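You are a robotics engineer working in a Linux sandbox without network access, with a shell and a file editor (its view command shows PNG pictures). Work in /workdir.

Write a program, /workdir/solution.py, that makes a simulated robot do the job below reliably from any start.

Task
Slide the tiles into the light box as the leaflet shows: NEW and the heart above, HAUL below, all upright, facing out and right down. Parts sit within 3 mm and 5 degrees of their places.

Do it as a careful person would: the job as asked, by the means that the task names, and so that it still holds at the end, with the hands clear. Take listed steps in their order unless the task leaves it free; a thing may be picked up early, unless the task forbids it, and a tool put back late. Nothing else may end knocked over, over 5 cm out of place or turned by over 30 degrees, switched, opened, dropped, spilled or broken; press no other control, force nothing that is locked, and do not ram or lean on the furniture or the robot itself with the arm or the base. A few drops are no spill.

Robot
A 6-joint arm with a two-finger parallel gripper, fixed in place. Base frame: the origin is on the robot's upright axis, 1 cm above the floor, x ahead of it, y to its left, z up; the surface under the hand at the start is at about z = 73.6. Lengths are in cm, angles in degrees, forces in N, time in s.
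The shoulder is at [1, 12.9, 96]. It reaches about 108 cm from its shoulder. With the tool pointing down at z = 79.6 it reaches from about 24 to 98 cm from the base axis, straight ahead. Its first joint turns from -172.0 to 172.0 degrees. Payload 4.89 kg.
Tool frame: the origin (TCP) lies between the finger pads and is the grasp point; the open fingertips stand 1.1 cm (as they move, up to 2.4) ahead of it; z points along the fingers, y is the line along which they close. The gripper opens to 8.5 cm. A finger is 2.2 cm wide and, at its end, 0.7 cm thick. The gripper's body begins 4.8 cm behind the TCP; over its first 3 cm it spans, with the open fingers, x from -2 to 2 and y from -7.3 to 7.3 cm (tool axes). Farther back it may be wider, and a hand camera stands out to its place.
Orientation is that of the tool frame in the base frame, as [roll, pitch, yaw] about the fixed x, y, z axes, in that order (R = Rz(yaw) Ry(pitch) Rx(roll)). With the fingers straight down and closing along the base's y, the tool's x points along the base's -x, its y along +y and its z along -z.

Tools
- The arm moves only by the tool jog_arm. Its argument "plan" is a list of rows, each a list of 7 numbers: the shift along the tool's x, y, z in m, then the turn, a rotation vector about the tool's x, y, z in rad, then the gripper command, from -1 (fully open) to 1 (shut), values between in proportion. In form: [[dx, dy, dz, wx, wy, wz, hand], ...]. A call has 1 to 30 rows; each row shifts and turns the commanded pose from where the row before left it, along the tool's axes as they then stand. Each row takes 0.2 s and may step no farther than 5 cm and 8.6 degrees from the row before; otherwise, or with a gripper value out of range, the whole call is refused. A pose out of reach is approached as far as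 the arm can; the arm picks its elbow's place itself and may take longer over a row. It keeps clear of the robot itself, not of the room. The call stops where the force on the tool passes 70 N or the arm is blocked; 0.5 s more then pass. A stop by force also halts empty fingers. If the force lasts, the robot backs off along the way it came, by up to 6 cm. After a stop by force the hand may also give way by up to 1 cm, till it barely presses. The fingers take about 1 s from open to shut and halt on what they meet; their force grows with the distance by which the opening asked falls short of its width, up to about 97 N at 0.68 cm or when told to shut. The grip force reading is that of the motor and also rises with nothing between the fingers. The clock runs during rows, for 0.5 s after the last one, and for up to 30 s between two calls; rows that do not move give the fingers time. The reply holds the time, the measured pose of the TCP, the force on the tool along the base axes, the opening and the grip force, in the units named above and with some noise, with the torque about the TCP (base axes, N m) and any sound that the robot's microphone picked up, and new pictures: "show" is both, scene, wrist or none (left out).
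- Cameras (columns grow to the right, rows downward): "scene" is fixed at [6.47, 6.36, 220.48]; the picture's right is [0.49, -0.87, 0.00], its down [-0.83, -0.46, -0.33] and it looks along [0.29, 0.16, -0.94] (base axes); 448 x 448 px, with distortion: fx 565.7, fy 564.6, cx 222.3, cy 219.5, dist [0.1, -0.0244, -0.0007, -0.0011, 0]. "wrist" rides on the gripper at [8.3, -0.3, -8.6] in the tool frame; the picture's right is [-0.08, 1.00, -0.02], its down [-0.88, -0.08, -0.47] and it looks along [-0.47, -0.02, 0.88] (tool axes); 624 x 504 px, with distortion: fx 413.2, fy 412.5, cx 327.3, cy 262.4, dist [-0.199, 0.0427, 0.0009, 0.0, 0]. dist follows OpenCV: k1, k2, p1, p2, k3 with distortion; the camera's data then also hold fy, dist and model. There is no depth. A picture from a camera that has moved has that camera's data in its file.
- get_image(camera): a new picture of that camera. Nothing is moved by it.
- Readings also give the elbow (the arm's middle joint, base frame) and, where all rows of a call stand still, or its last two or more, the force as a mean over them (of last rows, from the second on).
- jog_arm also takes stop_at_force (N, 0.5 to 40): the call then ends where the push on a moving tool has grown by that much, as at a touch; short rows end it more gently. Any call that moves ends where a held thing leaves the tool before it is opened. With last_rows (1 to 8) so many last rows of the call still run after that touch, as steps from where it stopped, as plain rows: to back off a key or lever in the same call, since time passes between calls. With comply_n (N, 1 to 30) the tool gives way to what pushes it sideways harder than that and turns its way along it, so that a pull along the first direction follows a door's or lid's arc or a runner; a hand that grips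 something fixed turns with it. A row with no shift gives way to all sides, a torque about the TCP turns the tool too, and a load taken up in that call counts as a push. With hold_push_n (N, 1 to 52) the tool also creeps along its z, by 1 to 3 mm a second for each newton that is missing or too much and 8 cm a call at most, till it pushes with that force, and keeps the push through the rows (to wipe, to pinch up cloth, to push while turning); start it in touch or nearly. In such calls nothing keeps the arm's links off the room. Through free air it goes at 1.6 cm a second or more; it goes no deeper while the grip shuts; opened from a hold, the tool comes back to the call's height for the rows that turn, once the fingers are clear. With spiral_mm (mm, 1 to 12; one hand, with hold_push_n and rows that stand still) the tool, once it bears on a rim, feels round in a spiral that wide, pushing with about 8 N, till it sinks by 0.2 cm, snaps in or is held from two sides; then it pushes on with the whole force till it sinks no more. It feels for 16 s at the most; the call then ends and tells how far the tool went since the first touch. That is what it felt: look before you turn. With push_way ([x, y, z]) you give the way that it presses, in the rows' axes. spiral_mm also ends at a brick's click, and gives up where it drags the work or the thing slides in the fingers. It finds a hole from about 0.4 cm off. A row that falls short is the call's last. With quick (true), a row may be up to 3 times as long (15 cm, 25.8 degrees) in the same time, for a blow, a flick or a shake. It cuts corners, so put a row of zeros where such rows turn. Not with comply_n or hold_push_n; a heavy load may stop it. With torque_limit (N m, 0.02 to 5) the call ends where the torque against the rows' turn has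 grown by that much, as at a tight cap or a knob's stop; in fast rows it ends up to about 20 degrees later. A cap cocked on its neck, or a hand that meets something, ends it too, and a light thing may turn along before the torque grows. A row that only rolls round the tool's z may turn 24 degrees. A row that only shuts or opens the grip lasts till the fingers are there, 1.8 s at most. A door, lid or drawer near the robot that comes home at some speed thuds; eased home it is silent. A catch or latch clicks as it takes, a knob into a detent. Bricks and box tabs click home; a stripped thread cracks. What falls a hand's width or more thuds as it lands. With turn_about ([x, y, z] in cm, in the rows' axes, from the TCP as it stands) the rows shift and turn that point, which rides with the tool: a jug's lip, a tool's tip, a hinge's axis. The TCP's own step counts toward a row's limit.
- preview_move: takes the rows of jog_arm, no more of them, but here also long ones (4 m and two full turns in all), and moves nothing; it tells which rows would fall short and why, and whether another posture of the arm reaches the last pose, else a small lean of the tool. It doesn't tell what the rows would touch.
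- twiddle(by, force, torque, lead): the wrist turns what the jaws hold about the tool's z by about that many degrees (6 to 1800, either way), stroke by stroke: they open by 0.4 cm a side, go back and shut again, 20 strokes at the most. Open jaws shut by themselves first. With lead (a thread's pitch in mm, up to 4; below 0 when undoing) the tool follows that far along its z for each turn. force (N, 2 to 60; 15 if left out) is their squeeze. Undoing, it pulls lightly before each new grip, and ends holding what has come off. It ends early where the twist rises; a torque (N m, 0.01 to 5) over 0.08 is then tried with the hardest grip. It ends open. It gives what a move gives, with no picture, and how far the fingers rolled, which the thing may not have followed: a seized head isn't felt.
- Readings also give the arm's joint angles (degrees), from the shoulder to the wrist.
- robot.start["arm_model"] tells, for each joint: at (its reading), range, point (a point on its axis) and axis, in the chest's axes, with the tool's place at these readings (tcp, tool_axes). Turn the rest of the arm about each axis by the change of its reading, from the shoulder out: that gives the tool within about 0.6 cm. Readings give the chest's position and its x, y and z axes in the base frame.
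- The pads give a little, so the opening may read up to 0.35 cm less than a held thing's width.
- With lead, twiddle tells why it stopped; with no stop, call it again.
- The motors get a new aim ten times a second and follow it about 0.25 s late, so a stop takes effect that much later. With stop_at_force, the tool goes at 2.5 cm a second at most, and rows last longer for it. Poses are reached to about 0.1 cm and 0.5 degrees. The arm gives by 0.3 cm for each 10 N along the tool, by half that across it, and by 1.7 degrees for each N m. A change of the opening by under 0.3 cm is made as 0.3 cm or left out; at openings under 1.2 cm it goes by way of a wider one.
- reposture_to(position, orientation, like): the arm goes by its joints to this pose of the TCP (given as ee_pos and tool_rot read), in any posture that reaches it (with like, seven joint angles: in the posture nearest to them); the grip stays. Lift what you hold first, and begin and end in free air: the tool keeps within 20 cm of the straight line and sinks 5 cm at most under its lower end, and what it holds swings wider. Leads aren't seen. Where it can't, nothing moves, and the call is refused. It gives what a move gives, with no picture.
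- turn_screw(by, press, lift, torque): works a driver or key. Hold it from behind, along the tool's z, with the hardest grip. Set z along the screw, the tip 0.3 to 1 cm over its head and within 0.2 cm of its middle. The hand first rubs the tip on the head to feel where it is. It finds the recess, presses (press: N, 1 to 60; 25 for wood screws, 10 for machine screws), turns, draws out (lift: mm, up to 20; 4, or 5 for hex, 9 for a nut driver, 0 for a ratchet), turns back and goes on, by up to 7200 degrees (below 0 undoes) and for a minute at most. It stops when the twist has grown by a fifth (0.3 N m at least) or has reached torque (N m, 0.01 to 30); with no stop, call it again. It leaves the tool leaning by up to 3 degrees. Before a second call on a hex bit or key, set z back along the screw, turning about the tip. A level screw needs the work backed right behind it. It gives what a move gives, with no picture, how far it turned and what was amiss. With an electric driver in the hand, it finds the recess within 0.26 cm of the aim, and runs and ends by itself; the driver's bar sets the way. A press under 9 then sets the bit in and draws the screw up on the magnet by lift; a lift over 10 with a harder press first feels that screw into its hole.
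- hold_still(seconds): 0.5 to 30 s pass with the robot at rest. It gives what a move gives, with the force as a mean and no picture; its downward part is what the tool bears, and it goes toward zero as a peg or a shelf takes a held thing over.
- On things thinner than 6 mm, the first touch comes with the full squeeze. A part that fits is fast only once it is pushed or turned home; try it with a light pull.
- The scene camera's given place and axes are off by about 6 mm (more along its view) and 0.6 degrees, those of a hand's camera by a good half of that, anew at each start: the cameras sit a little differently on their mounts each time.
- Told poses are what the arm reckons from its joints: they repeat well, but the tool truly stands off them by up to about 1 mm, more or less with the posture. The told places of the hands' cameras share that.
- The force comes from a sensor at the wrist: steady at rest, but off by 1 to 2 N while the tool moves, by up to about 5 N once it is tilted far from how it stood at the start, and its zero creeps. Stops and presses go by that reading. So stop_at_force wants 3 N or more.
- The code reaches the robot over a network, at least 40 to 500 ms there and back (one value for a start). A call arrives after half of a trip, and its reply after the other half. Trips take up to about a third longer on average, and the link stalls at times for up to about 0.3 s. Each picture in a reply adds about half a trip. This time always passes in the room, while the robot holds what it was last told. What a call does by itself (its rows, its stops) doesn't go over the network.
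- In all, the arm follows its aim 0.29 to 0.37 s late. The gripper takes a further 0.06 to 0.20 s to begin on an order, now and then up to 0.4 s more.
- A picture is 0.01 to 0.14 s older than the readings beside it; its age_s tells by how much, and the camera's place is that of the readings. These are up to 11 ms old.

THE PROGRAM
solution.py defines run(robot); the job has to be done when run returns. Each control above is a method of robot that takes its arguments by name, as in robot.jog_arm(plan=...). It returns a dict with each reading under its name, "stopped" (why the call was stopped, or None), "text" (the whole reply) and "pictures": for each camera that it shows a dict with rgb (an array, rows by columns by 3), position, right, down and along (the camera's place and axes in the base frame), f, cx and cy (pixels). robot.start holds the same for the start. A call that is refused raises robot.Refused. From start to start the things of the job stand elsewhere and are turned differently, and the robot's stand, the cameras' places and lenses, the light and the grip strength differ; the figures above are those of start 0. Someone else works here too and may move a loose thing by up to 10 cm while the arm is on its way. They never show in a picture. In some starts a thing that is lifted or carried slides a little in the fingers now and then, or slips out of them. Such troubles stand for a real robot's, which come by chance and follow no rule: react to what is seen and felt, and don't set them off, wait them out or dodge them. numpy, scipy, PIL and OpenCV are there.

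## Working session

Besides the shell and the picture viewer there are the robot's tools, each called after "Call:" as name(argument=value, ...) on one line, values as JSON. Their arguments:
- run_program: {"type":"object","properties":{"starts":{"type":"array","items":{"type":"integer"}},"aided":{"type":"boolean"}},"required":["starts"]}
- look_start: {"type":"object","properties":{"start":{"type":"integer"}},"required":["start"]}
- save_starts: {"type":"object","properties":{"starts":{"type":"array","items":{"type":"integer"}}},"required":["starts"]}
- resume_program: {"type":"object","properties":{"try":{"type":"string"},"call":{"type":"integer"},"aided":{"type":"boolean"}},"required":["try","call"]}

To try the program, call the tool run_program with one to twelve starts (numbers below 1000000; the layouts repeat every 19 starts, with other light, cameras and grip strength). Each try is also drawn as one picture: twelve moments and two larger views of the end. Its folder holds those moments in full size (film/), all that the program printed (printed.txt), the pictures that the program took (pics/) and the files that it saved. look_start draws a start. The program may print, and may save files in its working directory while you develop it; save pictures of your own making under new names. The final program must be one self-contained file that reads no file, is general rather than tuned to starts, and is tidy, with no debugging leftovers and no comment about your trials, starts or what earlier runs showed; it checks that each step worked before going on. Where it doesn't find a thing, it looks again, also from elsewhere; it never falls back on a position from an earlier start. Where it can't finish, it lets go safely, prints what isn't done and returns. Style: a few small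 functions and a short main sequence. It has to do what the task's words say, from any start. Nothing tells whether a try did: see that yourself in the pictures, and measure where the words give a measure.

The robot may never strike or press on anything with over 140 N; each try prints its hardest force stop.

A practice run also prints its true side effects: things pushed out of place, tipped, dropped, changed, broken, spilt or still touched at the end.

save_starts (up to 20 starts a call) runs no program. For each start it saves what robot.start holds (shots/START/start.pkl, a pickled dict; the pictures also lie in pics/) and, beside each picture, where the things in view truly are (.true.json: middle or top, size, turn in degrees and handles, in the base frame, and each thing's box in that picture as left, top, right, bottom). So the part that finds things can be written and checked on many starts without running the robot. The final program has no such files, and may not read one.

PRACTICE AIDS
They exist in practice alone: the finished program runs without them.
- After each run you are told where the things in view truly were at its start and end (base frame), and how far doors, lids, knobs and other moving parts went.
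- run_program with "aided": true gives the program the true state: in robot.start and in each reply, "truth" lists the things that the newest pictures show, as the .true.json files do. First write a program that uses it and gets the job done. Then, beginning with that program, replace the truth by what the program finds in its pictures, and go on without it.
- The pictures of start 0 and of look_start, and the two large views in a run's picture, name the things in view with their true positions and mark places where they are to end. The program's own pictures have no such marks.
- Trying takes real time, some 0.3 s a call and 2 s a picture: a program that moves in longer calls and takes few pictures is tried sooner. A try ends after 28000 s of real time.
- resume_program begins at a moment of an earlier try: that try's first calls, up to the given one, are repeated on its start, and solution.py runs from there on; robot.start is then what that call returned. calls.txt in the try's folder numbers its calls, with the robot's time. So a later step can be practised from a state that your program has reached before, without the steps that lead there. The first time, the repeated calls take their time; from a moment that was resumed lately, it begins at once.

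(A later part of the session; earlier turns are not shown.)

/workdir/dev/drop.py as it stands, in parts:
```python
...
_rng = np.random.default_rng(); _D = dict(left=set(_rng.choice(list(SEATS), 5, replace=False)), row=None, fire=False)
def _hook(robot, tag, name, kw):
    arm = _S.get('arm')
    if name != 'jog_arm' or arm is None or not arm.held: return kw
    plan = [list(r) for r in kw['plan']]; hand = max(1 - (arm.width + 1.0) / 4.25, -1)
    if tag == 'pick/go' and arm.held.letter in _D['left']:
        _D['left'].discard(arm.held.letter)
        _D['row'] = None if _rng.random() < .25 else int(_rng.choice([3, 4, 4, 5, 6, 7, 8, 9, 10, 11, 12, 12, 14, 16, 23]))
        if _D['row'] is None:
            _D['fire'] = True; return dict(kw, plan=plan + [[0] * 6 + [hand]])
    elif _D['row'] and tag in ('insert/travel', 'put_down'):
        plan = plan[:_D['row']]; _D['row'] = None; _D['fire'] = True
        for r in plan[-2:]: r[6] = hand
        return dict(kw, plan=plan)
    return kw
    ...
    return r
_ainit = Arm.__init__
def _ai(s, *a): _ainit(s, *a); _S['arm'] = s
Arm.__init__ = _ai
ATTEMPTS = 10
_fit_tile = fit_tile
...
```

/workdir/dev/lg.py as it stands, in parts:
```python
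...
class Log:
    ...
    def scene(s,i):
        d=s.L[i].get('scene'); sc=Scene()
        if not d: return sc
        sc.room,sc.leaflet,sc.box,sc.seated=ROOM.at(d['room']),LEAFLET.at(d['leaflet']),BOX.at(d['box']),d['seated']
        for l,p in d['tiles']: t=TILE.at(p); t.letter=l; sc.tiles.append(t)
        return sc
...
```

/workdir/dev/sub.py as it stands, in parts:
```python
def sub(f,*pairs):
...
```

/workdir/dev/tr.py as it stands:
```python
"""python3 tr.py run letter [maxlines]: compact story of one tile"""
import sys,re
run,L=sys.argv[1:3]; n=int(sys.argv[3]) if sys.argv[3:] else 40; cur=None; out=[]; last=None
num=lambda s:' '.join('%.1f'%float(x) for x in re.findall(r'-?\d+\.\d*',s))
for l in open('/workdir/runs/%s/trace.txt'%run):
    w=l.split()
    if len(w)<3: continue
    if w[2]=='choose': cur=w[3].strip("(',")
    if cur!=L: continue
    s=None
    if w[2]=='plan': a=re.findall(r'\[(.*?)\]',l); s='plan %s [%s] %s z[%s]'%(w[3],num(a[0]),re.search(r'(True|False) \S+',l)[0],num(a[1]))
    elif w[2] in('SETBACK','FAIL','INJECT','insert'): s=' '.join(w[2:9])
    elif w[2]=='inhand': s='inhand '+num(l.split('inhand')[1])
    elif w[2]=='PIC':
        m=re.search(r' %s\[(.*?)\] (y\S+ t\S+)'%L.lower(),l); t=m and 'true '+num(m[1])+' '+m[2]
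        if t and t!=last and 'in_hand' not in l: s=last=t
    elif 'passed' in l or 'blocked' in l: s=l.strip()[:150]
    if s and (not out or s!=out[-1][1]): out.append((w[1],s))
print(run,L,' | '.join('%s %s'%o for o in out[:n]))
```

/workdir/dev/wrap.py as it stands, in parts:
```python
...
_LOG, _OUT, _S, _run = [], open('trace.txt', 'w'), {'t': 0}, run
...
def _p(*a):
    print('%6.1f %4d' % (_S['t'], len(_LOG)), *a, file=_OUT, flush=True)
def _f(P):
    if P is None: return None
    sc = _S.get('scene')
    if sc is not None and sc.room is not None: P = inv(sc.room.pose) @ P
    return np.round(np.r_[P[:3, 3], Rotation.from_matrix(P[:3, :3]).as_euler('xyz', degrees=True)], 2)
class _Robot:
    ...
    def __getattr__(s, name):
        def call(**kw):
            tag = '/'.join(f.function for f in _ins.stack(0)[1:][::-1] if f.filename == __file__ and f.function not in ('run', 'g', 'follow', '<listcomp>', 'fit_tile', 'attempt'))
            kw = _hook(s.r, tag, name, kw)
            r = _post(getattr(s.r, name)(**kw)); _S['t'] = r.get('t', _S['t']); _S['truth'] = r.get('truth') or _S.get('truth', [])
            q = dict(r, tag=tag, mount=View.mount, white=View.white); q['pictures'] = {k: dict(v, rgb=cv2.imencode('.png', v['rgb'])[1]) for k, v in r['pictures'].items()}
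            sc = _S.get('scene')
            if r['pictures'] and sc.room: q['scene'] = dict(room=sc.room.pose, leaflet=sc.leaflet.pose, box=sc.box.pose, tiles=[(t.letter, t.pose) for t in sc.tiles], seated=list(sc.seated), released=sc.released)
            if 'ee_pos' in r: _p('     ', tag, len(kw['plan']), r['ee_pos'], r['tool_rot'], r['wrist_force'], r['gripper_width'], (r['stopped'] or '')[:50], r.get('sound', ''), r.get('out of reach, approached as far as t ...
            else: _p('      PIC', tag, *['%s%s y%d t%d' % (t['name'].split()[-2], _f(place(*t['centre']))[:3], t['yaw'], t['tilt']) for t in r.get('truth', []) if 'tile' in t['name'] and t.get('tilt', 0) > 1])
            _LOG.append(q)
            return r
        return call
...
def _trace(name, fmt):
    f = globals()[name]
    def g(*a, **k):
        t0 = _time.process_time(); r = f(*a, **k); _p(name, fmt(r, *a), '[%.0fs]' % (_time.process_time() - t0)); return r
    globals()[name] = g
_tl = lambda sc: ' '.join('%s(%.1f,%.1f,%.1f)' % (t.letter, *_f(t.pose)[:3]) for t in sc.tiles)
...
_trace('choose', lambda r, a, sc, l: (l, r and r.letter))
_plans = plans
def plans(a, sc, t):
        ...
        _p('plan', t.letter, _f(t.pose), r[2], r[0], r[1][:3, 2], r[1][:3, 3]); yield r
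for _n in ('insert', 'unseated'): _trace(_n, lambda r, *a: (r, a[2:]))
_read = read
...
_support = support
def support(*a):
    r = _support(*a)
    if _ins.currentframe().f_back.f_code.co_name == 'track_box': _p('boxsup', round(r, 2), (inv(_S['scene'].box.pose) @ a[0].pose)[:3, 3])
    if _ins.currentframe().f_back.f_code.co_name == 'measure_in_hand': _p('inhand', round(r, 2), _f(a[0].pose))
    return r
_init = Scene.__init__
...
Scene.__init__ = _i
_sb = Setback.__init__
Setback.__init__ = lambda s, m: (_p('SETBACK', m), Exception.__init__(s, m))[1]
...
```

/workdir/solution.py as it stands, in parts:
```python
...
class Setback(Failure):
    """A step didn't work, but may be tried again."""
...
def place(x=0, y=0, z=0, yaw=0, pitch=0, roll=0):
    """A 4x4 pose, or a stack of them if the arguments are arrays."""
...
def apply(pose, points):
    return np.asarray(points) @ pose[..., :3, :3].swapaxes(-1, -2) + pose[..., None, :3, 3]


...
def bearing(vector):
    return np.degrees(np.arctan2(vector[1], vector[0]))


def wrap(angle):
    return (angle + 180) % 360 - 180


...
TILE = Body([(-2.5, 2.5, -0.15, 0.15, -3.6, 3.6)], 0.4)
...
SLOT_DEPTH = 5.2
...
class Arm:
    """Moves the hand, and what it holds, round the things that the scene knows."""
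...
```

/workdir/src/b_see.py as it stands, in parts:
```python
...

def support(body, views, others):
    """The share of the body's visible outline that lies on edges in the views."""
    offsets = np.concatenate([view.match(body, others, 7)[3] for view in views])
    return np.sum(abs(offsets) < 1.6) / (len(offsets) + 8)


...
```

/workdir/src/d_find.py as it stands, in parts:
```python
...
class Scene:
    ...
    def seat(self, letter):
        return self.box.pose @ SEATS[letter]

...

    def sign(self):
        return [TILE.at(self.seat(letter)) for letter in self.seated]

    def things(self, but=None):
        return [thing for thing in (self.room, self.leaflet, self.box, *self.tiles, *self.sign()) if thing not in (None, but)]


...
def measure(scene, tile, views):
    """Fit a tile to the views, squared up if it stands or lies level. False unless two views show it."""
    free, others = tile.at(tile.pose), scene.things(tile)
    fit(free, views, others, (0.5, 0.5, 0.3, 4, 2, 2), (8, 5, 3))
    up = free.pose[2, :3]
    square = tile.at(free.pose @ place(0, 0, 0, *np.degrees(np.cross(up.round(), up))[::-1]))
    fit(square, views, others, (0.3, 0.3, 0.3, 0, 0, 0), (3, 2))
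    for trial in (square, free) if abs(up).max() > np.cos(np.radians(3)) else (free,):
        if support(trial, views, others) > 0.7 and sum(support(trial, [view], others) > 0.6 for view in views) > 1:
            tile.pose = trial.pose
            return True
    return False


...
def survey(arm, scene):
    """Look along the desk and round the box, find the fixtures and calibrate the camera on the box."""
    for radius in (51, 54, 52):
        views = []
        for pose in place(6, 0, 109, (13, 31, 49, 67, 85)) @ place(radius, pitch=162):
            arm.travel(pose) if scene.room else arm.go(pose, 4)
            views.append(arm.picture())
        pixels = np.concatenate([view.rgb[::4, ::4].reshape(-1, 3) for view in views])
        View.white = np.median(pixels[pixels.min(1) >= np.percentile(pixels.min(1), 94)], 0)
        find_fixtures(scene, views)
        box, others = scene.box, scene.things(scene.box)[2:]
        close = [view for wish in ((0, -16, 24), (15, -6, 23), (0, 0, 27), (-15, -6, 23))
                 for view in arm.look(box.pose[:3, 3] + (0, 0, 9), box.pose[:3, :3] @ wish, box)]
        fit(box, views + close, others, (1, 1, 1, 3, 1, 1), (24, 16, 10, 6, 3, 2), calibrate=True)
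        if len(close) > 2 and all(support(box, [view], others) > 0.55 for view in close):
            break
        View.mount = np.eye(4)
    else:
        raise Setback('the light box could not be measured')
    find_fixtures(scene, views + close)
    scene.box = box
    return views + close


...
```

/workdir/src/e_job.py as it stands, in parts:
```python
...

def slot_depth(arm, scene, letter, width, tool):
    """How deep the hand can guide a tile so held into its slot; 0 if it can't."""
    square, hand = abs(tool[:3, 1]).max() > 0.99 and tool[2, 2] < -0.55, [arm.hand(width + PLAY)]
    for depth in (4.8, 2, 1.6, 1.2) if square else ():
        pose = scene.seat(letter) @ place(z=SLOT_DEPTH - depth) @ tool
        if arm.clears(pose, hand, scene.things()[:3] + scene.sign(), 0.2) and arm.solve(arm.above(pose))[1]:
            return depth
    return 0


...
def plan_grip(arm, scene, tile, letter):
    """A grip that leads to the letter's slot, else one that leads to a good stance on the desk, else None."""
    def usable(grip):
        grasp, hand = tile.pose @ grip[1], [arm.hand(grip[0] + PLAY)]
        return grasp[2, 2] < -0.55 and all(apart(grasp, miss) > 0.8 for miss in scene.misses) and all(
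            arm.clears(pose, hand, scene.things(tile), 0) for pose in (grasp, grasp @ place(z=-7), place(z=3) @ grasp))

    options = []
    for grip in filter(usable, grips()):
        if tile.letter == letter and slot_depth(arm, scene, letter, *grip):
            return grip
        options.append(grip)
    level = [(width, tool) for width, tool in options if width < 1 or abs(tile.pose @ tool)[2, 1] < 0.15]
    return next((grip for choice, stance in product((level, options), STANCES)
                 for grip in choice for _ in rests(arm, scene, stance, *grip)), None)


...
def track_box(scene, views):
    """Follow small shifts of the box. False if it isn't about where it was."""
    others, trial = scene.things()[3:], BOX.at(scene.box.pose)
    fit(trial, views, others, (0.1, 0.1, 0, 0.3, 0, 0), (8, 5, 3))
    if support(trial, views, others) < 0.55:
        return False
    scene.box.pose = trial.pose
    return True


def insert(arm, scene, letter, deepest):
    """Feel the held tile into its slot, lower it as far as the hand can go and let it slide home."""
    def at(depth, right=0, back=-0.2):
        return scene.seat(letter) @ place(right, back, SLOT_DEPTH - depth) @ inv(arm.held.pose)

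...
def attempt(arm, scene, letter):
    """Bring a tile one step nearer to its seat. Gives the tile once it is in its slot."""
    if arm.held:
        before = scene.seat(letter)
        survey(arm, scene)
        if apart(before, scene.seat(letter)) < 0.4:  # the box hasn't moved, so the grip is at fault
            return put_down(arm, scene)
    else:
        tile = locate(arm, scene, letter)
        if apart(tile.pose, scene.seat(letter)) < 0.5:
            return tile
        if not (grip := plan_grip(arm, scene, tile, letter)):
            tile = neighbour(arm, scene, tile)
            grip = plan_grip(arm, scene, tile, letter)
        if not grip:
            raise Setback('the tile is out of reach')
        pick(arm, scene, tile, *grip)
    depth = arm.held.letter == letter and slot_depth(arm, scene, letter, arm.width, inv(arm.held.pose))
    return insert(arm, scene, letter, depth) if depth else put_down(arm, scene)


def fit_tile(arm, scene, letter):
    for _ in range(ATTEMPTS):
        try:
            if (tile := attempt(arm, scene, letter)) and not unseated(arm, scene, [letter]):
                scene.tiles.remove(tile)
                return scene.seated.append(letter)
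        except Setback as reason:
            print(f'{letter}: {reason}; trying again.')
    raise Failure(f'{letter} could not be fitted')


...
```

```bash
cd /workdir && python3 - <<'E'
import sys; sys.path.insert(0,'dev')
from sub import sub
sub('src/b_see.py','''def support(body, views, others):
    """The share of the body's visible outline that lies on edges in the views."""''','''def support(body, views, others, unseen=0):
    """The share of the body's visible outline that lies on edges in the views; near unseen if little is visible."""''',
'return np.sum(abs(offsets) < 1.6) / (len(offsets) + 8)','return (np.sum(abs(offsets) < 1.6) + 8 * unseen) / (len(offsets) + 8)')
sub('src/d_find.py','''    def sign(self):
        return [TILE.at(self.seat(letter)) for letter in self.seated]

    def things(self, but=None):
        return [thing for thing in (self.room, self.leaflet, self.box, *self.tiles, *self.sign()) if thing not in (None, but)]
''','''    def all_tiles(self):
        return self.tiles + [TILE.at(self.seat(letter)) for letter in self.seated]

    def things(self, but=None):
        return [thing for thing in (self.room, self.leaflet, self.box, *self.all_tiles()) if thing not in (None, but)]
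''','scene.box, scene.things(scene.box)[2:]','scene.box, scene.all_tiles()')
sub('src/e_job.py','scene.things()[3:]','scene.all_tiles()','support(trial, views, others) < 0.55','support(trial, views, others, unseen=1) < 0.58',
'def slot_depth(arm, scene, letter, width, tool)','def slot_depth(arm, scene, tile, width, tool)',
'pose = scene.seat(letter) @ place(z=SLOT_DEPTH - depth) @ tool','pose = scene.seat(tile.letter) @ place(z=SLOT_DEPTH - depth) @ tool',
'scene.things()[:3] + scene.sign()','scene.things(tile)','slot_depth(arm, scene, letter, *grip)','slot_depth(arm, scene, tile, *grip)',
'slot_depth(arm, scene, letter, arm.width','slot_depth(arm, scene, arm.held, arm.width')
sub('dev/wrap.py',('_plans = plans','for _n in'),'''_trace('plan_grip', lambda r, a, sc, t, l: r and '%s %s %s %s %s %s' % (t.letter, _f(t.pose), bool(t.letter == l and slot_depth(a, sc, t, *r)), r[0], r[1][:3, 2], r[1][:3, 0]))
_trace('find_racked', lambda r, a, sc, v: _tl(sc))
''','''def support(*a):
    r = _support(*a)''','''def support(*a, **k):
    r = _support(*a, **k)''',
'''    if _ins.currentframe().f_back.f_code.co_name == 'measure_in_hand': _p('inhand', round(r, 2), _f(a[0].pose))
''','',
'''            _LOG.append(q)
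''','''            arm = _S.get('arm')
            if r['pictures'] and arm.held:
                q['held'] = H = arm.pose @ arm.held.pose
                for t in r.get('truth', []):
                    if 'tile' in t['name'] and norm(t['centre'] - H[:3, 3]) < 2: _p('inhand', apply(inv(H), [t['centre']])[0], '%.1f %.1f' % (wrap(2 * (t['yaw'] - bearing(H[:, 0]))) / 2, t['tilt']))
            _LOG.append(q)
''','_sb = Setback.__init__','''_ainit = Arm.__init__
def _ai(s, *a): _ainit(s, *a); _S['arm'] = s
Arm.__init__ = _ai
_sb = Setback.__init__''')
sub('dev/drop.py',('_ainit = Arm','ATTEMPTS'),'''def _jolt(name):
    f, when = globals()[name], [_rng.integers(0, 16)]
    def g(arm, scene, *a):
        when[0] -= 1
        if when[0] == -1: scene.box.pose = scene.box.pose @ place(*_rng.uniform(-6, 6, 2), 0, _rng.uniform(-15, 15)); _p('INJECT box', name)
        return f(arm, scene, *a)
    globals()[name] = g
_jolt('insert'); _jolt('unseated')
''',"tag in ('insert/travel', 'put_down')","tag in ('insert/travel', 'put_down')")
sub('dev/tr.py',"if w[2]=='plan':","if w[2]=='plan_grip' and len(w)>5:")
E
python3 dev/build.py wrap drop && python3 -m pyflakes solution.py 2>&1 | head; python3 -c "import solution"
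```

```text
987 lines
python3.13: No module named pyflakes
```

Call:
run_program(starts=[2011,2012,2013,2014,2015,2016], aided=true)

```text
start 2011: the program ran to its end; ended at 1090 s after 496 calls; force stops 0; side effects: tile a was dropped, not set down; picture: runs/016_start2011/film.png
truly, at the start (base frame, cm): light box middle [52.6, 30.4, 82.6], turned -47.0 degrees; letter n tile middle [81.8, 3.2, 78.9], turned -48.0 degrees; letter e tile middle [34.2, 59.3, 78.9], turned 132.0 degrees; letter w tile middle [27.9, 53.6, 78.9], turned -48.0 degrees; heart tile middle [86.0, -4.0, 78.9], turned 134.0 degrees; letter h tile middle [97.2, -1.8, 78.9], turned 127.0 degrees; letter a tile middle [31.2, 46.1, 78.9], turned -63.0 degrees; letter u tile middle [44.9, 47.4, 78.9], turned 132.0 degrees; letter l tile middle [89.2, 9.9, 78.9], turned 132.0 degrees
truly, at the end (base frame, cm): light box middle [52.6, 30.4, 82.6], turned -47.0 degrees; letter n tile middle [47.6, 37.4, 88.3], turned -47.0 degrees; letter e tile middle [51.4, 33.2, 88.3], turned -47.0 degrees; letter w tile middle [55.3, 29.0, 88.3], turned -47.0 degrees; heart tile middle [59.2, 24.7, 88.3], turned -47.0 degrees; letter h tile middle [43.9, 34.0, 81.1], turned -47.0 degrees; letter a tile middle [47.7, 29.9, 81.1], turned -47.0 degrees; letter u tile middle [51.6, 25.6, 81.1], turned -47.0 degrees; letter l tile middle [55.5, 21.4, 81.1], turned -47.0 degrees; pink backdrop board middle [66.2, 30.3, 75.5], turned -48.0 degrees; title sign leaflet middle [51.6, 57.5, 88.5], turned -48.0 degrees; letter o tile middle [39.5, 53.3, 78.9], turned -48.0 degrees
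E: the tile is not in the fingers; trying again.
W: the tile is not in the fingers; trying again.
solution.py:923: UserWarning: Gimbal lock detected. Setting third angle to zero since it is not possible to uniquely determine all angles.
  t0 = _time.process_time(); r = f(*a, **k); _p(name, fmt(r, *a), '[%.0fs]' % (_time.process_time() - t0)); return r
A: the tile is not in the fingers; trying again.
U: the tile is not in the fingers; trying again.
L: the tile is not in the fingers; trying again.
All tiles are seated.
t 1089.9 calls 497 cpu 240 MB 499 ['N', 'E', 'W', 'heart', 'H', 'A', 'U', 'L']

start 2012: the program ran to its end; ended at 965 s after 432 calls; force stops 0; side effects: none; picture: runs/016_start2012/film.png
truly, at the start (base frame, cm): light box middle [58.2, 42.3, 81.6], turned -126.0 degrees; letter n tile middle [28.7, 78.7, 78.1], turned 138.0 degrees; letter e tile middle [23.1, 72.4, 78.1], turned 138.0 degrees; letter w tile middle [88.8, 35.6, 78.1], turned 138.0 degrees; heart tile middle [87.0, 21.3, 78.1], turned -44.0 degrees; letter h tile middle [100.7, 24.9, 78.1], turned -42.0 degrees; letter a tile middle [82.2, 28.2, 78.1], turned 138.0 degrees; letter u tile middle [29.0, 67.0, 78.1], turned -42.0 degrees; letter l tile middle [40.7, 68.0, 78.1], turned -42.0 degrees
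truly, at the end (base frame, cm): light box middle [58.2, 42.3, 81.6], turned -126.0 degrees; letter n tile middle [64.0, 48.6, 87.5], turned -126.0 degrees; letter e tile middle [60.7, 44.0, 87.4], turned -125.0 degrees; letter w tile middle [57.3, 39.3, 87.3], turned -125.0 degrees; heart tile middle [54.0, 34.7, 87.2], turned -126.0 degrees; letter h tile middle [59.9, 51.5, 80.3], turned -126.0 degrees; letter a tile middle [56.6, 46.9, 80.2], turned -126.0 degrees; letter u tile middle [53.4, 42.3, 80.1], turned -126.0 degrees; letter l tile middle [50.0, 37.6, 80.0], turned -125.0 degrees; pink backdrop board middle [63.8, 53.4, 74.7], turned -42.0 degrees; title sign leaflet middle [46.3, 78.8, 87.7], turned -42.0 degrees; letter o tile middle [34.7, 73.4, 78.1], turned -42.0 degrees
N: the tile is not in the fingers; trying again.
E: the tile is not in the fingers; trying again.
W: the tile is not in the fingers; trying again.
H: the tile is not in the fingers; trying again.
U: the tile is not in the fingers; trying again.
All tiles are seated.
t 965.2 calls 433 cpu 191 MB 453 ['N', 'E', 'W', 'heart', 'H', 'A', 'U', 'L']

start 2013: the program ran to its end; ended at 1727 s after 685 calls; force stops 0; side effects: tile l on the floor; picture: runs/016_start2013/film.png
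truly, at the start (base frame, cm): light box middle [40.2, 35.1, 82.9], turned -49.0 degrees; letter n tile middle [75.2, 28.1, 79.3], turned -39.0 degrees; letter e tile middle [11.7, 66.1, 79.3], turned 135.0 degrees; letter w tile middle [87.4, 15.9, 79.3], turned 146.0 degrees; heart tile middle [8.3, 60.6, 79.3], turned 141.0 degrees; letter h tile middle [69.0, 20.3, 79.3], turned -39.0 degrees; letter a tile middle [75.2, 15.3, 79.3], turned 141.0 degrees; letter u tile middle [13.8, 56.2, 79.3], turned 141.0 degrees; letter l tile middle [25.3, 57.8, 79.3], turned 141.0 degrees; pink backdrop board middle [49.2, 44.5, 76.0], turned -39.0 degrees
truly, at the end (base frame, cm): light box middle [40.3, 35.1, 82.9], turned -48.0 degrees; letter n tile middle [35.5, 42.2, 88.7], turned -48.0 degrees; letter e tile middle [39.3, 37.9, 88.7], turned -48.0 degrees; letter w tile middle [93.9, 11.6, 78.2], turned -155.0 degrees; heart tile middle [46.9, 29.3, 88.5], turned -48.0 degrees; letter h tile middle [31.6, 38.9, 81.6], turned -48.0 degrees; letter a tile middle [35.4, 34.7, 81.5], turned -48.0 degrees; letter u tile middle [39.2, 30.4, 81.4], turned -48.0 degrees; pink backdrop board middle [49.2, 44.5, 76.0], turned -39.0 degrees; title sign leaflet middle [30.3, 68.9, 89.0], turned -39.0 degrees; letter o tile middle [19.1, 62.8, 79.3], turned -39.0 degrees
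truly, parts that move: white carton right bottom flap turns from 90 (shut) to 0 (open) degrees: -0 at the start, -0 to -0 on the way, -0 at the end; white carton back bottom flap turns from 90 (shut) to 0 (open) degrees: 0 at the start, 0 to 0 on the way, 0 at the end; white carton front bottom flap turns from 90 (shut) to 0 (open) degrees: 0 at the start, 0 to 0 on the way, 0 at the end; white carton left bottom flap turns from 90 (shut) to 0 (open) degrees: 0 at the start, 0 to 0 on the way, 0 at the end
E: the tile is not in the fingers; trying again.
W: the tile is not in the fingers; trying again.
solution.py:923: UserWarning: Gimbal lock detected. Setting third angle to zero since it is not possible to uniquely determine all angles.
  t0 = _time.process_time(); r = f(*a, **k); _p(name, fmt(r, *a), '[%.0fs]' % (_time.process_time() - t0)); return r
FAIL the tile W is not in sight
A: the tile is not in the fingers; trying again.
U: the tile is not in the fingers; trying again.
L: the tile is not in the fingers; trying again.
L: the tile is not in the fingers; trying again.
FAIL the tile L is not in sight
Not done: W, L
t 1727.2 calls 686 cpu 484 MB 434 ['N', 'E', 'heart', 'H', 'A', 'U']

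start 2014: the program ran to its end; ended at 2050 s after 920 calls; force stops 0; side effects: none; picture: runs/016_start2014/film.png
truly, at the start (base frame, cm): light box middle [50.0, 36.2, 81.7], turned -35.0 degrees; letter n tile middle [86.4, 5.2, 78.0], turned 136.0 degrees; letter e tile middle [80.7, 10.8, 78.0], turned -44.0 degrees; letter w tile middle [99.1, 6.7, 78.0], turned 136.0 degrees; heart tile middle [39.1, 50.6, 78.0], turned -28.0 degrees; letter h tile middle [29.7, 63.7, 78.0], turned -44.0 degrees; letter a tile middle [23.7, 57.6, 78.0], turned -44.0 degrees; letter u tile middle [29.4, 52.0, 78.0], turned -44.0 degrees; letter l tile middle [86.0, 15.6, 78.0], turned -52.0 degrees; letter o tile middle [35.4, 58.1, 78.0], turned -44.0 degrees; title sign leaflet middle [47.2, 63.0, 87.7], turned -44.0 degrees; pink backdrop board middle [63.5, 36.8, 74.7], turned -44.0 degrees
truly, at the end (base frame, cm): light box middle [50.0, 36.2, 81.7], turned -35.0 degrees; letter n tile middle [43.6, 41.9, 87.4], turned -35.0 degrees; letter e tile middle [48.3, 38.7, 87.4], turned -35.0 degrees; letter w tile middle [52.9, 35.3, 87.4], turned -35.0 degrees; heart tile middle [38.0, 48.0, 75.6], turned -32.0 degrees; letter h tile middle [41.6, 50.3, 76.0], turned 130.0 degrees; letter a tile middle [33.3, 40.7, 74.4], turned -40.0 degrees; letter u tile middle [78.2, -3.2, 77.2], turned -44.0 degrees; letter l tile middle [54.6, 28.0, 80.3], turned -36.0 degrees; pink backdrop board middle [63.5, 36.8, 74.7], turned -44.0 degrees; letter o tile middle [35.4, 58.1, 78.0], turned -44.0 degrees; title sign leaflet middle [47.2, 63.0, 87.7], turned -44.0 degrees
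truly, parts that move: white carton right bottom flap turns from 90 (shut) to 0 (open) degrees: -0 at the start, -0 to -0 on the way, -0 at the end; white carton back bottom flap turns from 90 (shut) to 0 (open) degrees: 0 at the start, 0 to 0 on the way, 0 at the end; white carton front bottom flap turns from 90 (shut) to 0 (open) degrees: 0 at the start, 0 to 0 on the way, 0 at the end; white carton left bottom flap turns from 90 (shut) to 0 (open) degrees: 0 at the start, 0 to 0 on the way, 0 at the end
N: the tile is not in the fingers; trying again.
W: the tile is not in the fingers; trying again.
heart: the tile is not in the fingers; trying again.
heart: the tile is not in the fingers; trying again.
heart: the tile is out of reach; trying again.
heart: the tile is out of reach; trying again.
heart: the tile is out of reach; trying again.
heart: the tile is out of reach; trying again.
heart: the tile is out of reach; trying again.
heart: the tile is out of reach; trying again.
heart: the tile is out of reach; trying again.
heart: the tile is out of reach; trying again.
FAIL heart could not be fitted
H: the tile is not in the fingers; trying again.
H: the tile is out of reach; trying again.
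H: the tile is out of reach; trying again.
H: the tile is out of reach; trying again.
H: the tile is out of reach; trying again.
H: the tile is out of reach; trying again.
H: the tile is out of reach; trying again.
H: the tile is out of reach; trying again.
H: the tile is out of reach; trying again.
H: the tile is out of reach; trying again.
FAIL H could not be fitted
A: the tile is not in the fingers; trying again.
A: the tile is out of reach; trying again.
A: the tile is out of reach; trying again.
A: the tile is out of reach; trying again.
A: the tile is out of reach; trying again.
A: the tile is out of reach; trying again.
A: the tile is out of reach; trying again.
A: the tile is out of reach; trying again.
A: the tile is out of reach; trying again.
A: the tile is out of reach; trying again.
FAIL A could not be fitted
U: the tile is out of reach; trying again.
U: the tile is out of reach; trying again.
U: the tile is out of reach; trying again.
U: the tile is out of reach; trying again.
U: the tile is out of reach; trying again.
U: the tile is out of reach; trying again.
U: the tile is out of reach; trying again.
U: the tile is out of reach; trying again.
U: the tile is out of reach; trying again.
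U: the tile is out of reach; trying again.
FAIL U could not be fitted
L: the tile is not in the fingers; trying again.
L: the tile is not in the fingers; trying again.
Not done: heart, H, A, U
t 2049.5 calls 921 cpu 724 MB 1011 ['N', 'E', 'W', 'L']

start 2015: the program ran to its end; ended at 2634 s after 853 calls; force stops 0; side effects: tile h was dropped, not set down; picture: runs/016_start2015/film.png
truly, at the start (base frame, cm): light box middle [53.3, 23.3, 82.2], turned -47.0 degrees; letter n tile middle [85.5, -9.3, 78.5], turned 129.0 degrees; letter e tile middle [28.8, 49.6, 78.5], turned -51.0 degrees; letter w tile middle [35.4, 55.0, 78.5], turned 129.0 degrees; heart tile middle [96.5, -9.6, 78.5], turned -53.0 degrees; letter h tile middle [45.5, 42.6, 78.5], turned 129.0 degrees; letter a tile middle [31.3, 42.5, 78.5], turned -34.0 degrees; letter u tile middle [88.2, 3.2, 78.5], turned 129.0 degrees; letter l tile middle [80.0, -6.1, 78.5], turned -43.0 degrees; white carton right bottom flap middle [55.7, 23.1, 148.0], turned to -0.0 degrees (shut 90.0, open 0.0); white carton back bottom flap middle [54.9, 23.5, 148.7], turned to 0.0 degrees (shut 90.0, open 0.0); pink backdrop board middle [66.1, 24.6, 75.1], turned -51.0 degrees; white carton front bottom flap middle [43.3, 37.8, 147.7], turned to 0.0 degrees (shut 90.0, open 0.0); white carton left bottom flap middle [43.1, 38.7, 148.4], turned to 0.0 degrees (shut 90.0, open 0.0); title sign leaflet middle [52.7, 52.4, 88.2], turned -51.0 degrees
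truly, at the end (base frame, cm): light box middle [53.3, 23.2, 82.2], turned -47.0 degrees; letter n tile middle [48.3, 30.2, 87.9], turned 133.0 degrees; letter e tile middle [52.1, 26.0, 87.9], turned -47.0 degrees; letter w tile middle [56.0, 21.9, 87.9], turned -47.0 degrees; heart tile middle [60.0, 17.6, 87.9], turned -47.0 degrees; letter h tile middle [50.1, 39.2, 77.3], turned -44.0 degrees; letter a tile middle [48.5, 22.5, 80.7], turned -47.0 degrees; letter u tile middle [52.3, 18.5, 80.7], turned -47.0 degrees; letter l tile middle [74.3, -15.0, 74.8], turned -114.0 degrees; title sign leaflet middle [52.7, 52.4, 88.2], turned -51.0 degrees; pink backdrop board middle [66.1, 24.6, 75.1], turned -51.0 degrees; letter o tile middle [40.6, 49.0, 78.5], turned -51.0 degrees
truly, parts that move: white carton right bottom flap turns from 90 (shut) to 0 (open) degrees: -0 at the start, -0 to -0 on the way, -0 at the end; white carton back bottom flap turns from 90 (shut) to 0 (open) degrees: 0 at the start, 0 to 0 on the way, 0 at the end; white carton front bottom flap turns from 90 (shut) to 0 (open) degrees: 0 at the start, 0 to 0 on the way, 0 at the end; white carton left bottom flap turns from 90 (shut) to 0 (open) degrees: 0 at the start, 0 to 0 on the way, 0 at the end
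N: the tile is not in the fingers; trying again.
E: the tile is not in the fingers; trying again.
heart: the tile is not in the fingers; trying again.
H: the tile is not in the fingers; trying again.
H: the tile is out of reach; trying again.
H: the tile is out of reach; trying again.
H: the tile is out of reach; trying again.
H: the tile is out of reach; trying again.
H: the tile is out of reach; trying again.
H: the tile is out of reach; trying again.
H: the tile is out of reach; trying again.
H: the tile is out of reach; trying again.
H: the tile is out of reach; trying again.
FAIL H could not be fitted
L: the tile is not in the fingers; trying again.
L: the tile is out of reach; trying again.
L: the tile is out of reach; trying again.
L: the tile is out of reach; trying again.
L: the tile is out of reach; trying again.
L: the tile is out of reach; trying again.
L: the tile is out of reach; trying again.
L: the tile is out of reach; trying again.
L: the tile is out of reach; trying again.
L: the tile is out of reach; trying again.
FAIL L could not be fitted
Not done: H, L
t 2633.8 calls 854 cpu 864 MB 541 ['N', 'E', 'W', 'heart', 'A', 'U']

start 2016: the program ran to its end; ended at 1707 s after 678 calls; force stops 0; side effects: none; picture: runs/016_start2016/film.png
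truly, at the start (base frame, cm): light box middle [42.3, 45.9, 81.9], turned -43.0 degrees; letter n tile middle [31.1, 63.7, 78.2], turned 140.0 degrees; letter e tile middle [80.6, 33.4, 78.2], turned -39.0 degrees; letter w tile middle [93.0, 23.2, 78.2], turned 141.0 degrees; heart tile middle [74.3, 25.6, 78.2], turned -39.0 degrees; letter h tile middle [16.6, 72.8, 78.2], turned -52.0 degrees; letter a tile middle [13.4, 67.3, 78.2], turned -39.0 degrees; letter u tile middle [19.6, 62.2, 78.2], turned -39.0 degrees; letter l tile middle [79.2, 18.8, 78.2], turned 143.0 degrees; white carton front bottom flap middle [29.9, 57.7, 147.4], turned to 0.0 degrees (shut 90.0, open 0.0); white carton left bottom flap middle [29.5, 58.6, 148.1], turned to 0.0 degrees (shut 90.0, open 0.0); white carton middle [35.7, 64.9, 147.4], turned -39.0 degrees; lipstick box middle [15.2, 67.0, 149.1], turned -42.0 degrees; white carton left wall middle [35.1, 65.4, 148.1], turned to 2.0 degrees (shut 90.0, open 0.0); letter o tile middle [25.0, 68.8, 78.2], turned -39.0 degrees; title sign leaflet middle [36.3, 74.7, 87.9], turned -39.0 degrees
truly, at the end (base frame, cm): light box middle [42.3, 45.9, 81.9], turned -43.0 degrees; letter n tile middle [36.6, 52.5, 87.6], turned -43.0 degrees; letter e tile middle [40.8, 48.6, 87.6], turned -43.0 degrees; letter w tile middle [45.0, 44.7, 87.6], turned -43.0 degrees; heart tile middle [49.2, 40.8, 87.6], turned -43.0 degrees; letter h tile middle [33.2, 48.9, 80.4], turned -43.0 degrees; letter a tile middle [37.4, 45.0, 80.4], turned -43.0 degrees; letter u tile middle [14.4, 66.5, 77.1], turned -155.0 degrees; letter l tile middle [45.8, 37.1, 80.4], turned -43.0 degrees; letter o tile middle [25.0, 68.8, 78.2], turned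 -39.0 degrees; title sign leaflet middle [36.3, 74.7, 87.9], turned -39.0 degrees; pink backdrop board middle [54.9, 50.0, 74.8], turned -39.0 degrees
truly, parts that move: white carton front bottom flap turns from 90 (shut) to 0 (open) degrees: 0 at the start, 0 to 0 on the way, 0 at the end; white carton left bottom flap turns from 90 (shut) to 0 (open) degrees: 0 at the start, 0 to 0 on the way, 0 at the end; white carton left wall turns from 90 (shut) to 0 (open) degrees: 2 at the start, 2 to 2 on the way, 2 at the end; white carton right bottom flap turns from 90 (shut) to 0 (open) degrees: -0 at the start, -0 to -0 on the way, -0 at the end; white carton back bottom flap turns from 90 (shut) to 0 (open) degrees: 0 at the start, 0 to 0 on the way, 0 at the end; white carton back wall turns from 90 (shut) to 0 (open) degrees: 178 at the start, 178 to 178 on the way, 178 at the end; top sink unit drawer slides from 0 (shut) to 475 (open) mm: 0 at the start, 0 to 0 on the way, 0 at the end
N: the tile is not in the fingers; trying again.
N: the slot is not where it was; trying again.
W: the tile is not in the fingers; trying again.
H: the tile is not in the fingers; trying again.
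solution.py:923: UserWarning: Gimbal lock detected. Setting third angle to zero since it is not possible to uniquely determine all angles.
  t0 = _time.process_time(); r = f(*a, **k); _p(name, fmt(r, *a), '[%.0fs]' % (_time.process_time() - t0)); return r
solution.py:925: UserWarning: Gimbal lock detected. Setting third angle to zero since it is not possible to uniquely determine all angles.
  _tl = lambda sc: ' '.join('%s(%.1f,%.1f,%.1f)' % (t.letter, *_f(t.pose)[:3]) for t in sc.tiles)
A: the tile is not in the fingers; trying again.
A: the tile is not in the fingers; trying again.
U: the tile is not in the fingers; trying again.
FAIL the tile U is not in sight
L: the tile is not in the fingers; trying again.
Not done: U
t 1707.3 calls 679 cpu 410 MB 417 ['N', 'E', 'W', 'heart', 'H', 'A', 'L']
```

```bash
cd /workdir/dev && export OMP_NUM_THREADS=1 OPENBLAS_NUM_THREADS=1 && python3 tr.py 016_start2011 A 12; python3 tr.py 016_start2015 H 5; python3 tr.py 016_start2015 N 25;  python3 tr.py 016_start2013 L 14; python3 c6.py 016 2013:W 2014:heart 2014:H 2014:A 2014:U 2015:H 2015:L 2016:U
```

```text
016_start2011 A 313 plan A [-35.1 -15.5 3.6 0.0 0.0 -15.2] True 0.3 z[0.0 0.0 -1.0] | 322 INJECT | 325 SETBACK the tile is not in the
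016_start2015 H 347 true -27.0 -4.3 3.6 y129 t5 | 351 plan H [-27.0 -4.3 3.6 5.2 -0.1 180.0] False 5 z[0.0 -0.7 -0.7] | 360 INJECT | 363 SETBACK the tile is not in the | 365 true -21.5 -3.1 2.4 y-43 t131
016_start2015 N 47 plan N [38.5 -6.5 3.5 0.0 0.0 179.8] True 0.3 z[0.0 0.0 -1.0] | 56 INJECT | 59 SETBACK the tile is not in the | 95 plan None [41.7 -6.6 4.7 81.9 -82.6 97.1] False 0.3 z[-1.0 0.0 -0.0] | 113 true 18.1 -20.1 -0.8 y-51 t90 | 135 plan None [18.1 -20.0 -0.7 90.0 0.0 179.7] False 5 z[0.0 -0.7 -0.7] | 154 true 17.0 -17.1 2.7 y129 t180 | 161 plan N [16.9 -17.0 2.7 0.0 -0.0 -0.3] True 0.3 z[0.0 0.0 -1.0] | 172 true -15.7 -10.4 24.0 y133 t180 | 172 inhand 0.0 0.0 0.0 0.1 180.0 | 175 insert 30 [48.14, 30.33, 93.26] [179.8, 0.2, | 176 insert 5 [48.13, 30.34, 92.29] [179.8, 0.2, | 178 true -15.7 -10.3 13.4 y133 t180 | 178 inhand 0.0 0.0 0.1 0.1 180.0 | 181 insert (<<run_path>.Body object at 0x7f9e14e93950>, ('N', 4.8)) | 183 true -15.7 -10.4 13.0 y133 t180
016_start2013 L 459 plan L [-27.0 -4.5 3.7 0.0 -0.0 -180.0] True 0.3 z[0.0 0.0 -1.0] | 468 INJECT | 471 SETBACK the tile is not in the | 473 true -16.3 -6.4 0.9 y97 t82 | 489 plan None [-16.4 -6.3 0.9 82.8 5.7 135.2] False 5 z[0.0 -1.0 0.2] | 507 true 30.0 -27.1 -0.7 y-39 t90 | 514 plan None [29.9 -27.0 -0.7 90.0 -0.0 -0.1] False 5 z[0.0 -0.7 -0.7] | 526 SETBACK the tile is not in the | 528 true -59.1 -145.5 -75.2 y47 t90 | 676 FAIL the tile L is not in
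2013:W true [55.52  2.15  2.57] 95 90 ids [144, 147, 150, 153] rel [47.74  1.4  20.56] box [ -1.15 -12.73] []
2014:heart true [-26.   -10.18   1.27] 14 76 ids [229, 232, 235, 238] rel [ 17.04 -17.16  16.41] box [-9.3  -9.79] [(None, [-26.0, -10.2, 1.2])]
2014:H true [-25.11  -5.67   1.57] 174 90 ids [415, 418, 421, 424] rel [-23.58 -12.6   23.92] box [-9.3  -9.79] [('H', [-25.1, -5.6, 1.5]), (None, [-26.1, -9.8, 1.1])]
2014:A true [-24.3  -18.33  -0.03] 4 101 ids [553, 556, 559, 562] rel [-19.24 -14.04  23.87] box [-9.3  -9.79] [(None, [-26.1, -9.8, 1.2]), (None, [-24.3, -18.3, 0.1])]
2014:U true [ 38.49 -18.19   2.77] 0 1 ids [673, 676, 679, 682] rel [-19.24 -14.04  23.87] box [-9.3  -9.79] [(None, [-26.1, -9.8, 1.1]), (None, [-24.3, -18.3, 0.1]), (None, [-0.2, -12.6, 4.0])]
2015:H true [-21.48  -3.12   2.38] 8 131 ids [365, 368, 371, 374] rel [-14.97  -6.95  24.41] box [ -7.03 -10.65] [(None, [-21.5, -3.1, 2.5])]
2015:L true [ 35.86 -18.82  -0.12] -63 85 ids [618, 621, 624, 627] rel [ -3.83 -16.14  23.95] box [-12.01 -11.43] [(None, [-21.5, -3.2, 2.5])]
2016:U true [-41.68 -12.96   2.58] 91 90 ids [482, 485, 488, 491] rel [-34.98 -12.95  20.59] box [ -7.08 -11.03] []
```

View /workdir/dev/a.png

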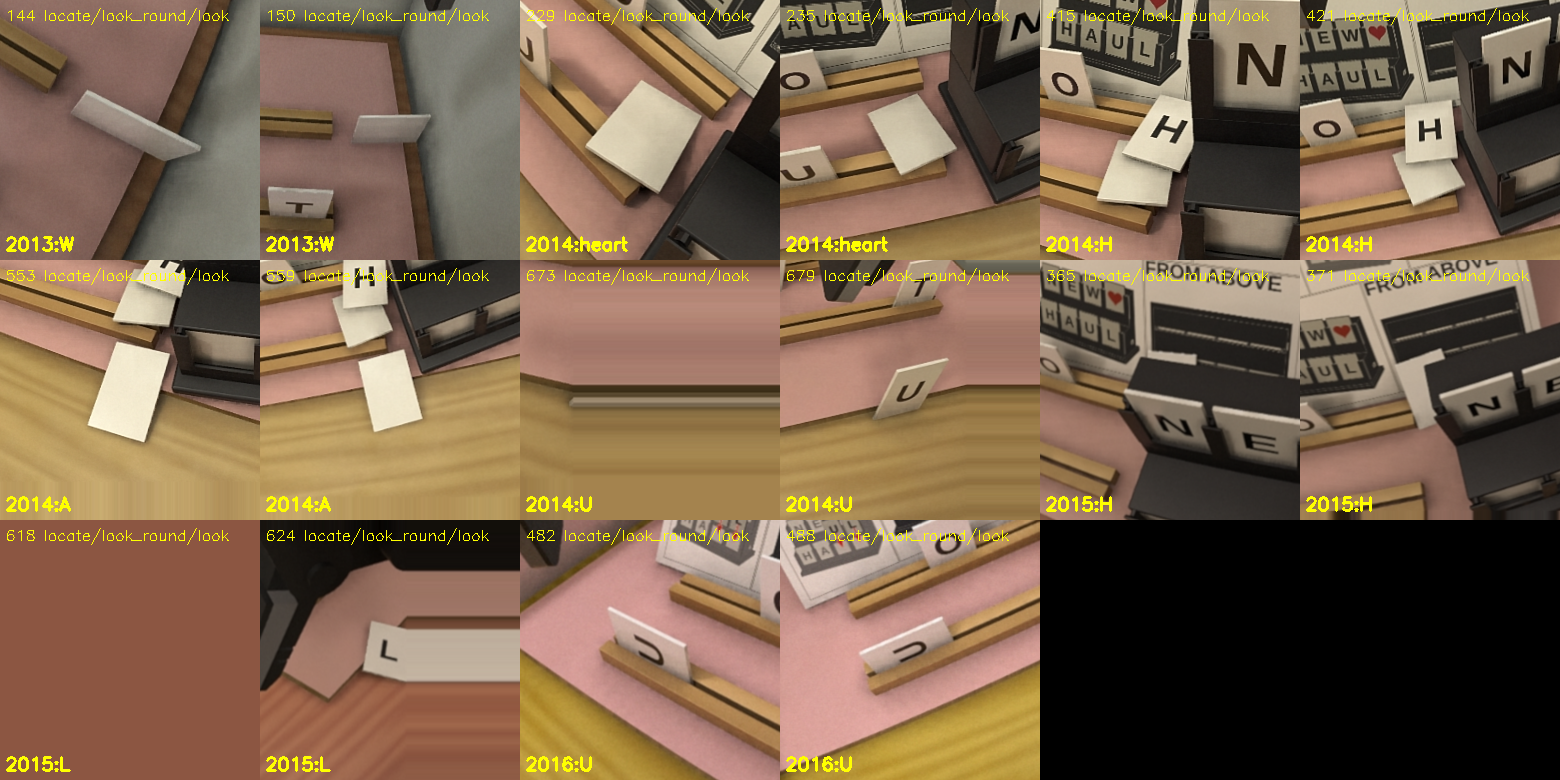

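```bash
cd /workdir/dev && export OMP_NUM_THREADS=1 OPENBLAS_NUM_THREADS=1 && awk '$2>=514 && $2<=526' ../runs/016_start2013/trace.txt | cut -c1-190; echo; grep -h inhand ../runs/016_*/trace.txt | awk '{$1="";$2="";$3="";print}' | tr -d '[]' | awk '{printf "%s,%s,%s,%s,%s  ",$1,$2,$3,$4,$5; if(NR%8==0)print ""}' | head -14; echo; python3 tr.py 016_start2016 N 14; cat h1.py
```

```text
1276.8  514 measure (True, None, array([ 29.95, -26.96,  -0.67,  90.  ,  -0.  ,  -0.14]), [0.89, 0.89]) [0s]
1276.8  514 look_round T(46.5,-6.6,3.7) O(-35.0,-4.4,3.6) None(29.9,-27.0,-0.7) [1s]
1276.8  514 plan_grip None [ 29.95 -26.96  -0.67  90.    -0.    -0.14] False 5 [ 0.   -0.71 -0.71] [-0.   -0.71  0.71] [3s]
1281.7  514       pick/jaws/go 2 [49.57, 4.19, 90.58] [-171.3, 17.6, -151.8] [0.6, -0.4, 0.4] 6.33   
1284.3  515       pick/travel 8 [50.43, -1.77, 81.82] [-179.9, 44.9, -128.9] [-1.1, -0.9, 2.0] 6.33   
1285.5  516       pick/picture/go 2 [50.43, -1.77, 81.82] [-179.9, 44.9, -128.9] [-1.0, -0.6, 1.9] 6.33   
1285.5  517       PIC pick/picture w[55.52  2.15  2.47] y-155 t90 l[ 29.97 -27.07  -0.73] y-39 t90
1285.5  518 measure (True, None, array([ 29.96, -27.  ,  -0.66,  90.  ,  -0.  ,  -0.17]), [0.89, 0.89, 0.89, 0.89]) [0s]
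1287.6  518       pick/go 3 [51.99, 0.15, 79.34] [-179.9, 44.9, -128.9] [-0.8, -1.7, 1.5] 6.33   
1288.9  519       pick/trim/go 2 [51.99, 0.14, 79.34] [-179.9, 44.9, -128.9] [-1.0, -1.4, 1.7] 6.33   
1292.5  520       pick/go 13 [53.57, 2.03, 76.91] [179.9, 44.9, -128.7] [-2.3, -2.9, 5.4] 6.37   
1294.5  521       pick/jaws/go 2 [53.58, 2.03, 77.13] [-179.9, 45.3, -128.5] [-1.0, -3.0, 10.6] 4.99   
1296.3  522       pick/go 5 [53.55, 2.08, 79.74] [-179.9, 45.1, -128.6] [-0.4, -1.1, 0.4] 4.99   
1301.0  523       put_down 30 [61.24, 6.19, 103.68] [-180.0, -0.3, -153.8] [0.1, 0.2, 0.8] 4.32 stopped in row 18: the held thing left the tool; t  
1302.7  524       put_down/let_go/jaws/go 2 [61.24, 6.19, 103.68] [179.9, -0.3, -153.7] [0.6, -0.4, 0.6] 5.59   
1304.6  525       put_down/let_go/go 5 [61.27, 6.2, 111.67] [179.9, -0.2, -153.7] [0.8, -0.2, 0.1] 5.59   
1304.6  526 SETBACK the tile is not in the fingers
1307.6  526       locate/choose/look 8 [63.08, 7.19, 84.18] [180.0, 36.5, -150.0] [-0.4, -0.6, 1.2] 8.51   

0.12,0.14,0.01,0.4,0.0  0.12,0.08,-0.06,0.4,0.0  0.05,0.07,-0.07,0.1,1.0  0.01,0.06,-0.04,-0.4,0.0  0.06,0.15,0.05,-0.4,0.0  0.02,0.15,-0.03,0.5,1.0  0.08,0.23,-0.06,-0.3,1.0  -0.03,0.09,-0.05,0.1,0.0  
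-0.06,0.04,-0.06,-0.4,0.0  -0.01,0.05,-0.,0.4,0.0  -0.05,0.12,0.04,0.4,0.0  0.09,0.05,-0.1,-0.4,0.0  0.1,0.07,-0.12,0.2,0.0  0.1,0.18,-0.07,0.3,1.0  0.08,0.05,-0.1,-0.2,2.0  -0.05,0.03,0.05,-0.4,1.0  
0.06,-0.04,0.01,-0.4,1.0  -0.,-0.06,-0.04,0.1,1.0  0.03,0.02,-0.05,0.2,1.0  0.09,0.,0.04,-0.2,1.0  0.01,0.01,0.28,-0.3,1.0  0.06,-0.04,-0.02,0.4,0.0  0.04,-0.01,-0.03,-0.1,0.0  0.02,-0.03,0.09,0.4,1.0  
0.04,-0.03,0.03,-0.1,1.0  -0.04,-0.01,0.04,0.5,1.0  -0.03,-0.04,-0.,0.5,1.0  -0.05,-0.,0.,0.5,1.0  -0.01,0.,0.03,0.5,1.0  0.05,-0.04,0.05,-0.4,1.0  -0.06,0.01,-0.01,-0.4,1.0  0.07,-0.03,-0.05,0.0,1.0  
0.04,-0.01,-0.01,0.0,1.0  -0.,-0.02,-0.09,0.1,1.0  -0.05,-0.04,-0.08,-0.4,1.0  -0.07,-0.05,-0.04,0.5,0.0  -0.01,-0.03,-0.06,0.5,0.0  0.14,-0.03,-0.06,0.4,1.0  0.08,-0.03,-0.12,0.4,0.0  0.02,-0.07,-0.02,0.3,1.0  
0.,0.,0.03,0.3,1.0  0.04,0.01,0.2,0.5,1.0  -0.01,0.03,0.22,0.5,1.0  0.,0.17,-0.,0.3,2.0  -0.01,0.2,0.02,-0.2,1.0  -0.01,0.17,0.03,0.3,1.0  0.06,0.13,0.04,0.2,1.0  -0.06,0.14,-0.01,0.3,1.0  
0.02,-0.03,-0.02,0.3,0.0  0.07,0.03,0.06,0.3,0.0  -0.03,-0.06,-0.03,-0.5,1.0  -0.06,-0.04,-0.1,-0.9,1.0  -0.03,0.07,-0.02,0.5,0.0  -0.06,0.01,-0.03,0.0,1.0  0.01,0.04,0.04,0.1,180.0  0.02,0.02,0.05,0.1,180.0  
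0.,0.03,-0.1,-0.1,1.0  0.02,-0.04,-0.13,0.3,0.0  0.04,0.15,-0.15,-0.2,1.0  0.02,-0.01,-0.07,0.0,0.0  -0.01,-0.06,-0.,0.0,0.0  0.06,-0.03,0.,-0.2,0.0  0.08,-0.04,-0.04,0.3,0.0  0.02,-0.01,0.05,0.3,0.0  
-0.06,-0.03,-0.01,-0.2,0.0  -0.01,0.04,0.03,-0.2,1.0  -0.01,-0.01,0.06,0.3,1.0  -0.04,-0.,-0.1,0.3,0.0  -0.06,0.01,-0.09,-0.3,18.0  -0.05,0.,-0.05,-0.1,18.0  -0.04,-0.01,-0.11,-0.5,18.0  -0.,-0.03,-0.07,-0.2,18.0  
-0.07,0.01,-0.08,-0.3,18.0  -0.04,-0.05,-0.05,-0.3,14.0  -0.01,0.02,-0.06,-0.3,12.0  -0.05,0.02,-0.09,-0.1,18.0  -0.07,-0.01,-0.1,-0.4,14.0  -0.04,-0.01,-0.06,-0.4,1.0  -0.03,0.03,-0.08,0.1,0.0  0.02,0.04,-0.05,0.1,0.0  
0.,0.04,-0.01,0.1,0.0  0.05,0.06,0.01,0.2,0.0  0.06,-0.02,-0.07,-0.4,1.0  -0.01,0.06,-0.07,0.1,0.0  -0.06,0.,-0.04,-0.4,0.0  0.03,0.2,-0.08,-0.3,2.0  -0.02,0.17,-0.07,-0.2,1.0  0.,0.16,-0.07,-0.2,1.0  
-0.01,0.19,-0.01,-0.3,1.0  0.04,0.09,-0.11,0.3,1.0  0.01,-0.11,-1.32,0.1,1.0  -0.04,0.03,-1.36,0.1,0.0  -0.02,-0.05,-0.06,-0.4,0.0  0.06,0.02,-0.01,0.1,0.0  
016_start2016 N 46 plan N [-27.0 -4.4 3.7 0.0 -0.0 179.4] True 0.3 z[0.0 0.0 -1.0] | 55 INJECT box insert | 55 INJECT | 58 SETBACK the tile is not in the | 60 true -27.2 -4.6 3.7 y141 t2 | 64 plan N [-27.2 -4.6 3.6 -0.0 0.0 179.9] True 0.3 z[0.0 0.0 -1.0] | 76 inhand -0.0 -0.0 -0.1 0.3 0.0 | 78 SETBACK the slot is not where it | 80 true 26.0 -28.1 30.5 y13 t18 | 80 inhand -0.1 0.0 -0.1 -0.3 18.0 | 83 true 11.7 -20.3 30.6 y31 t18 | 83 inhand -0.1 0.0 -0.1 -0.1 18.0 | 86 true -4.5 -17.4 30.5 y49 t18 | 86 inhand -0.0 -0.0 -0.1 -0.5 18.0
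"""survey benchmark: python3 h1.py glob"""
import sys; sys.path[:0]=['/workdir/dev']
from lg import *
from multiprocessing import Pool
cv2.setNumThreads(1)
def one(run):
    G=Log(os.path.basename(run)); ids=G.tagged('^survey'); k=[i for i in G.pics if i not in ids][0]; ids=[i for i in ids if i<k]
    V=[G.view(i) for i in ids]; S=G.scene(k); G.view(k); S.tiles=[]
    T={n:t for v in V for n,t in v.T.items() if 'tile' in n}; log=[]; m=measure
    def mm(*a): r=m(*a); log.append('+' if r else '.'); return r
    d_find.measure=mm; t0=time.process_time()
    find_tiles(S,V,apply(S.room.pose, grid(np.arange(-58, 58, 0.7), np.arange(-40, 17, 0.7), 6.2)),place(z=-2.6, yaw=range(0, 180, 15)))
    miss=[n for n,t in T.items() if all(norm(x.pose[:3,3]-t['centre'])>.6 for x in S.tiles)]
    print(G.run,len(S.tiles),''.join(log),'MISS' if miss else '',miss,round(time.process_time()-t0),flush=True)
if __name__=='__main__': Pool(2).map(one,sorted(sum((glob.glob('/workdir/runs/'+a) for a in sys.argv[1:]),[])),1)
```

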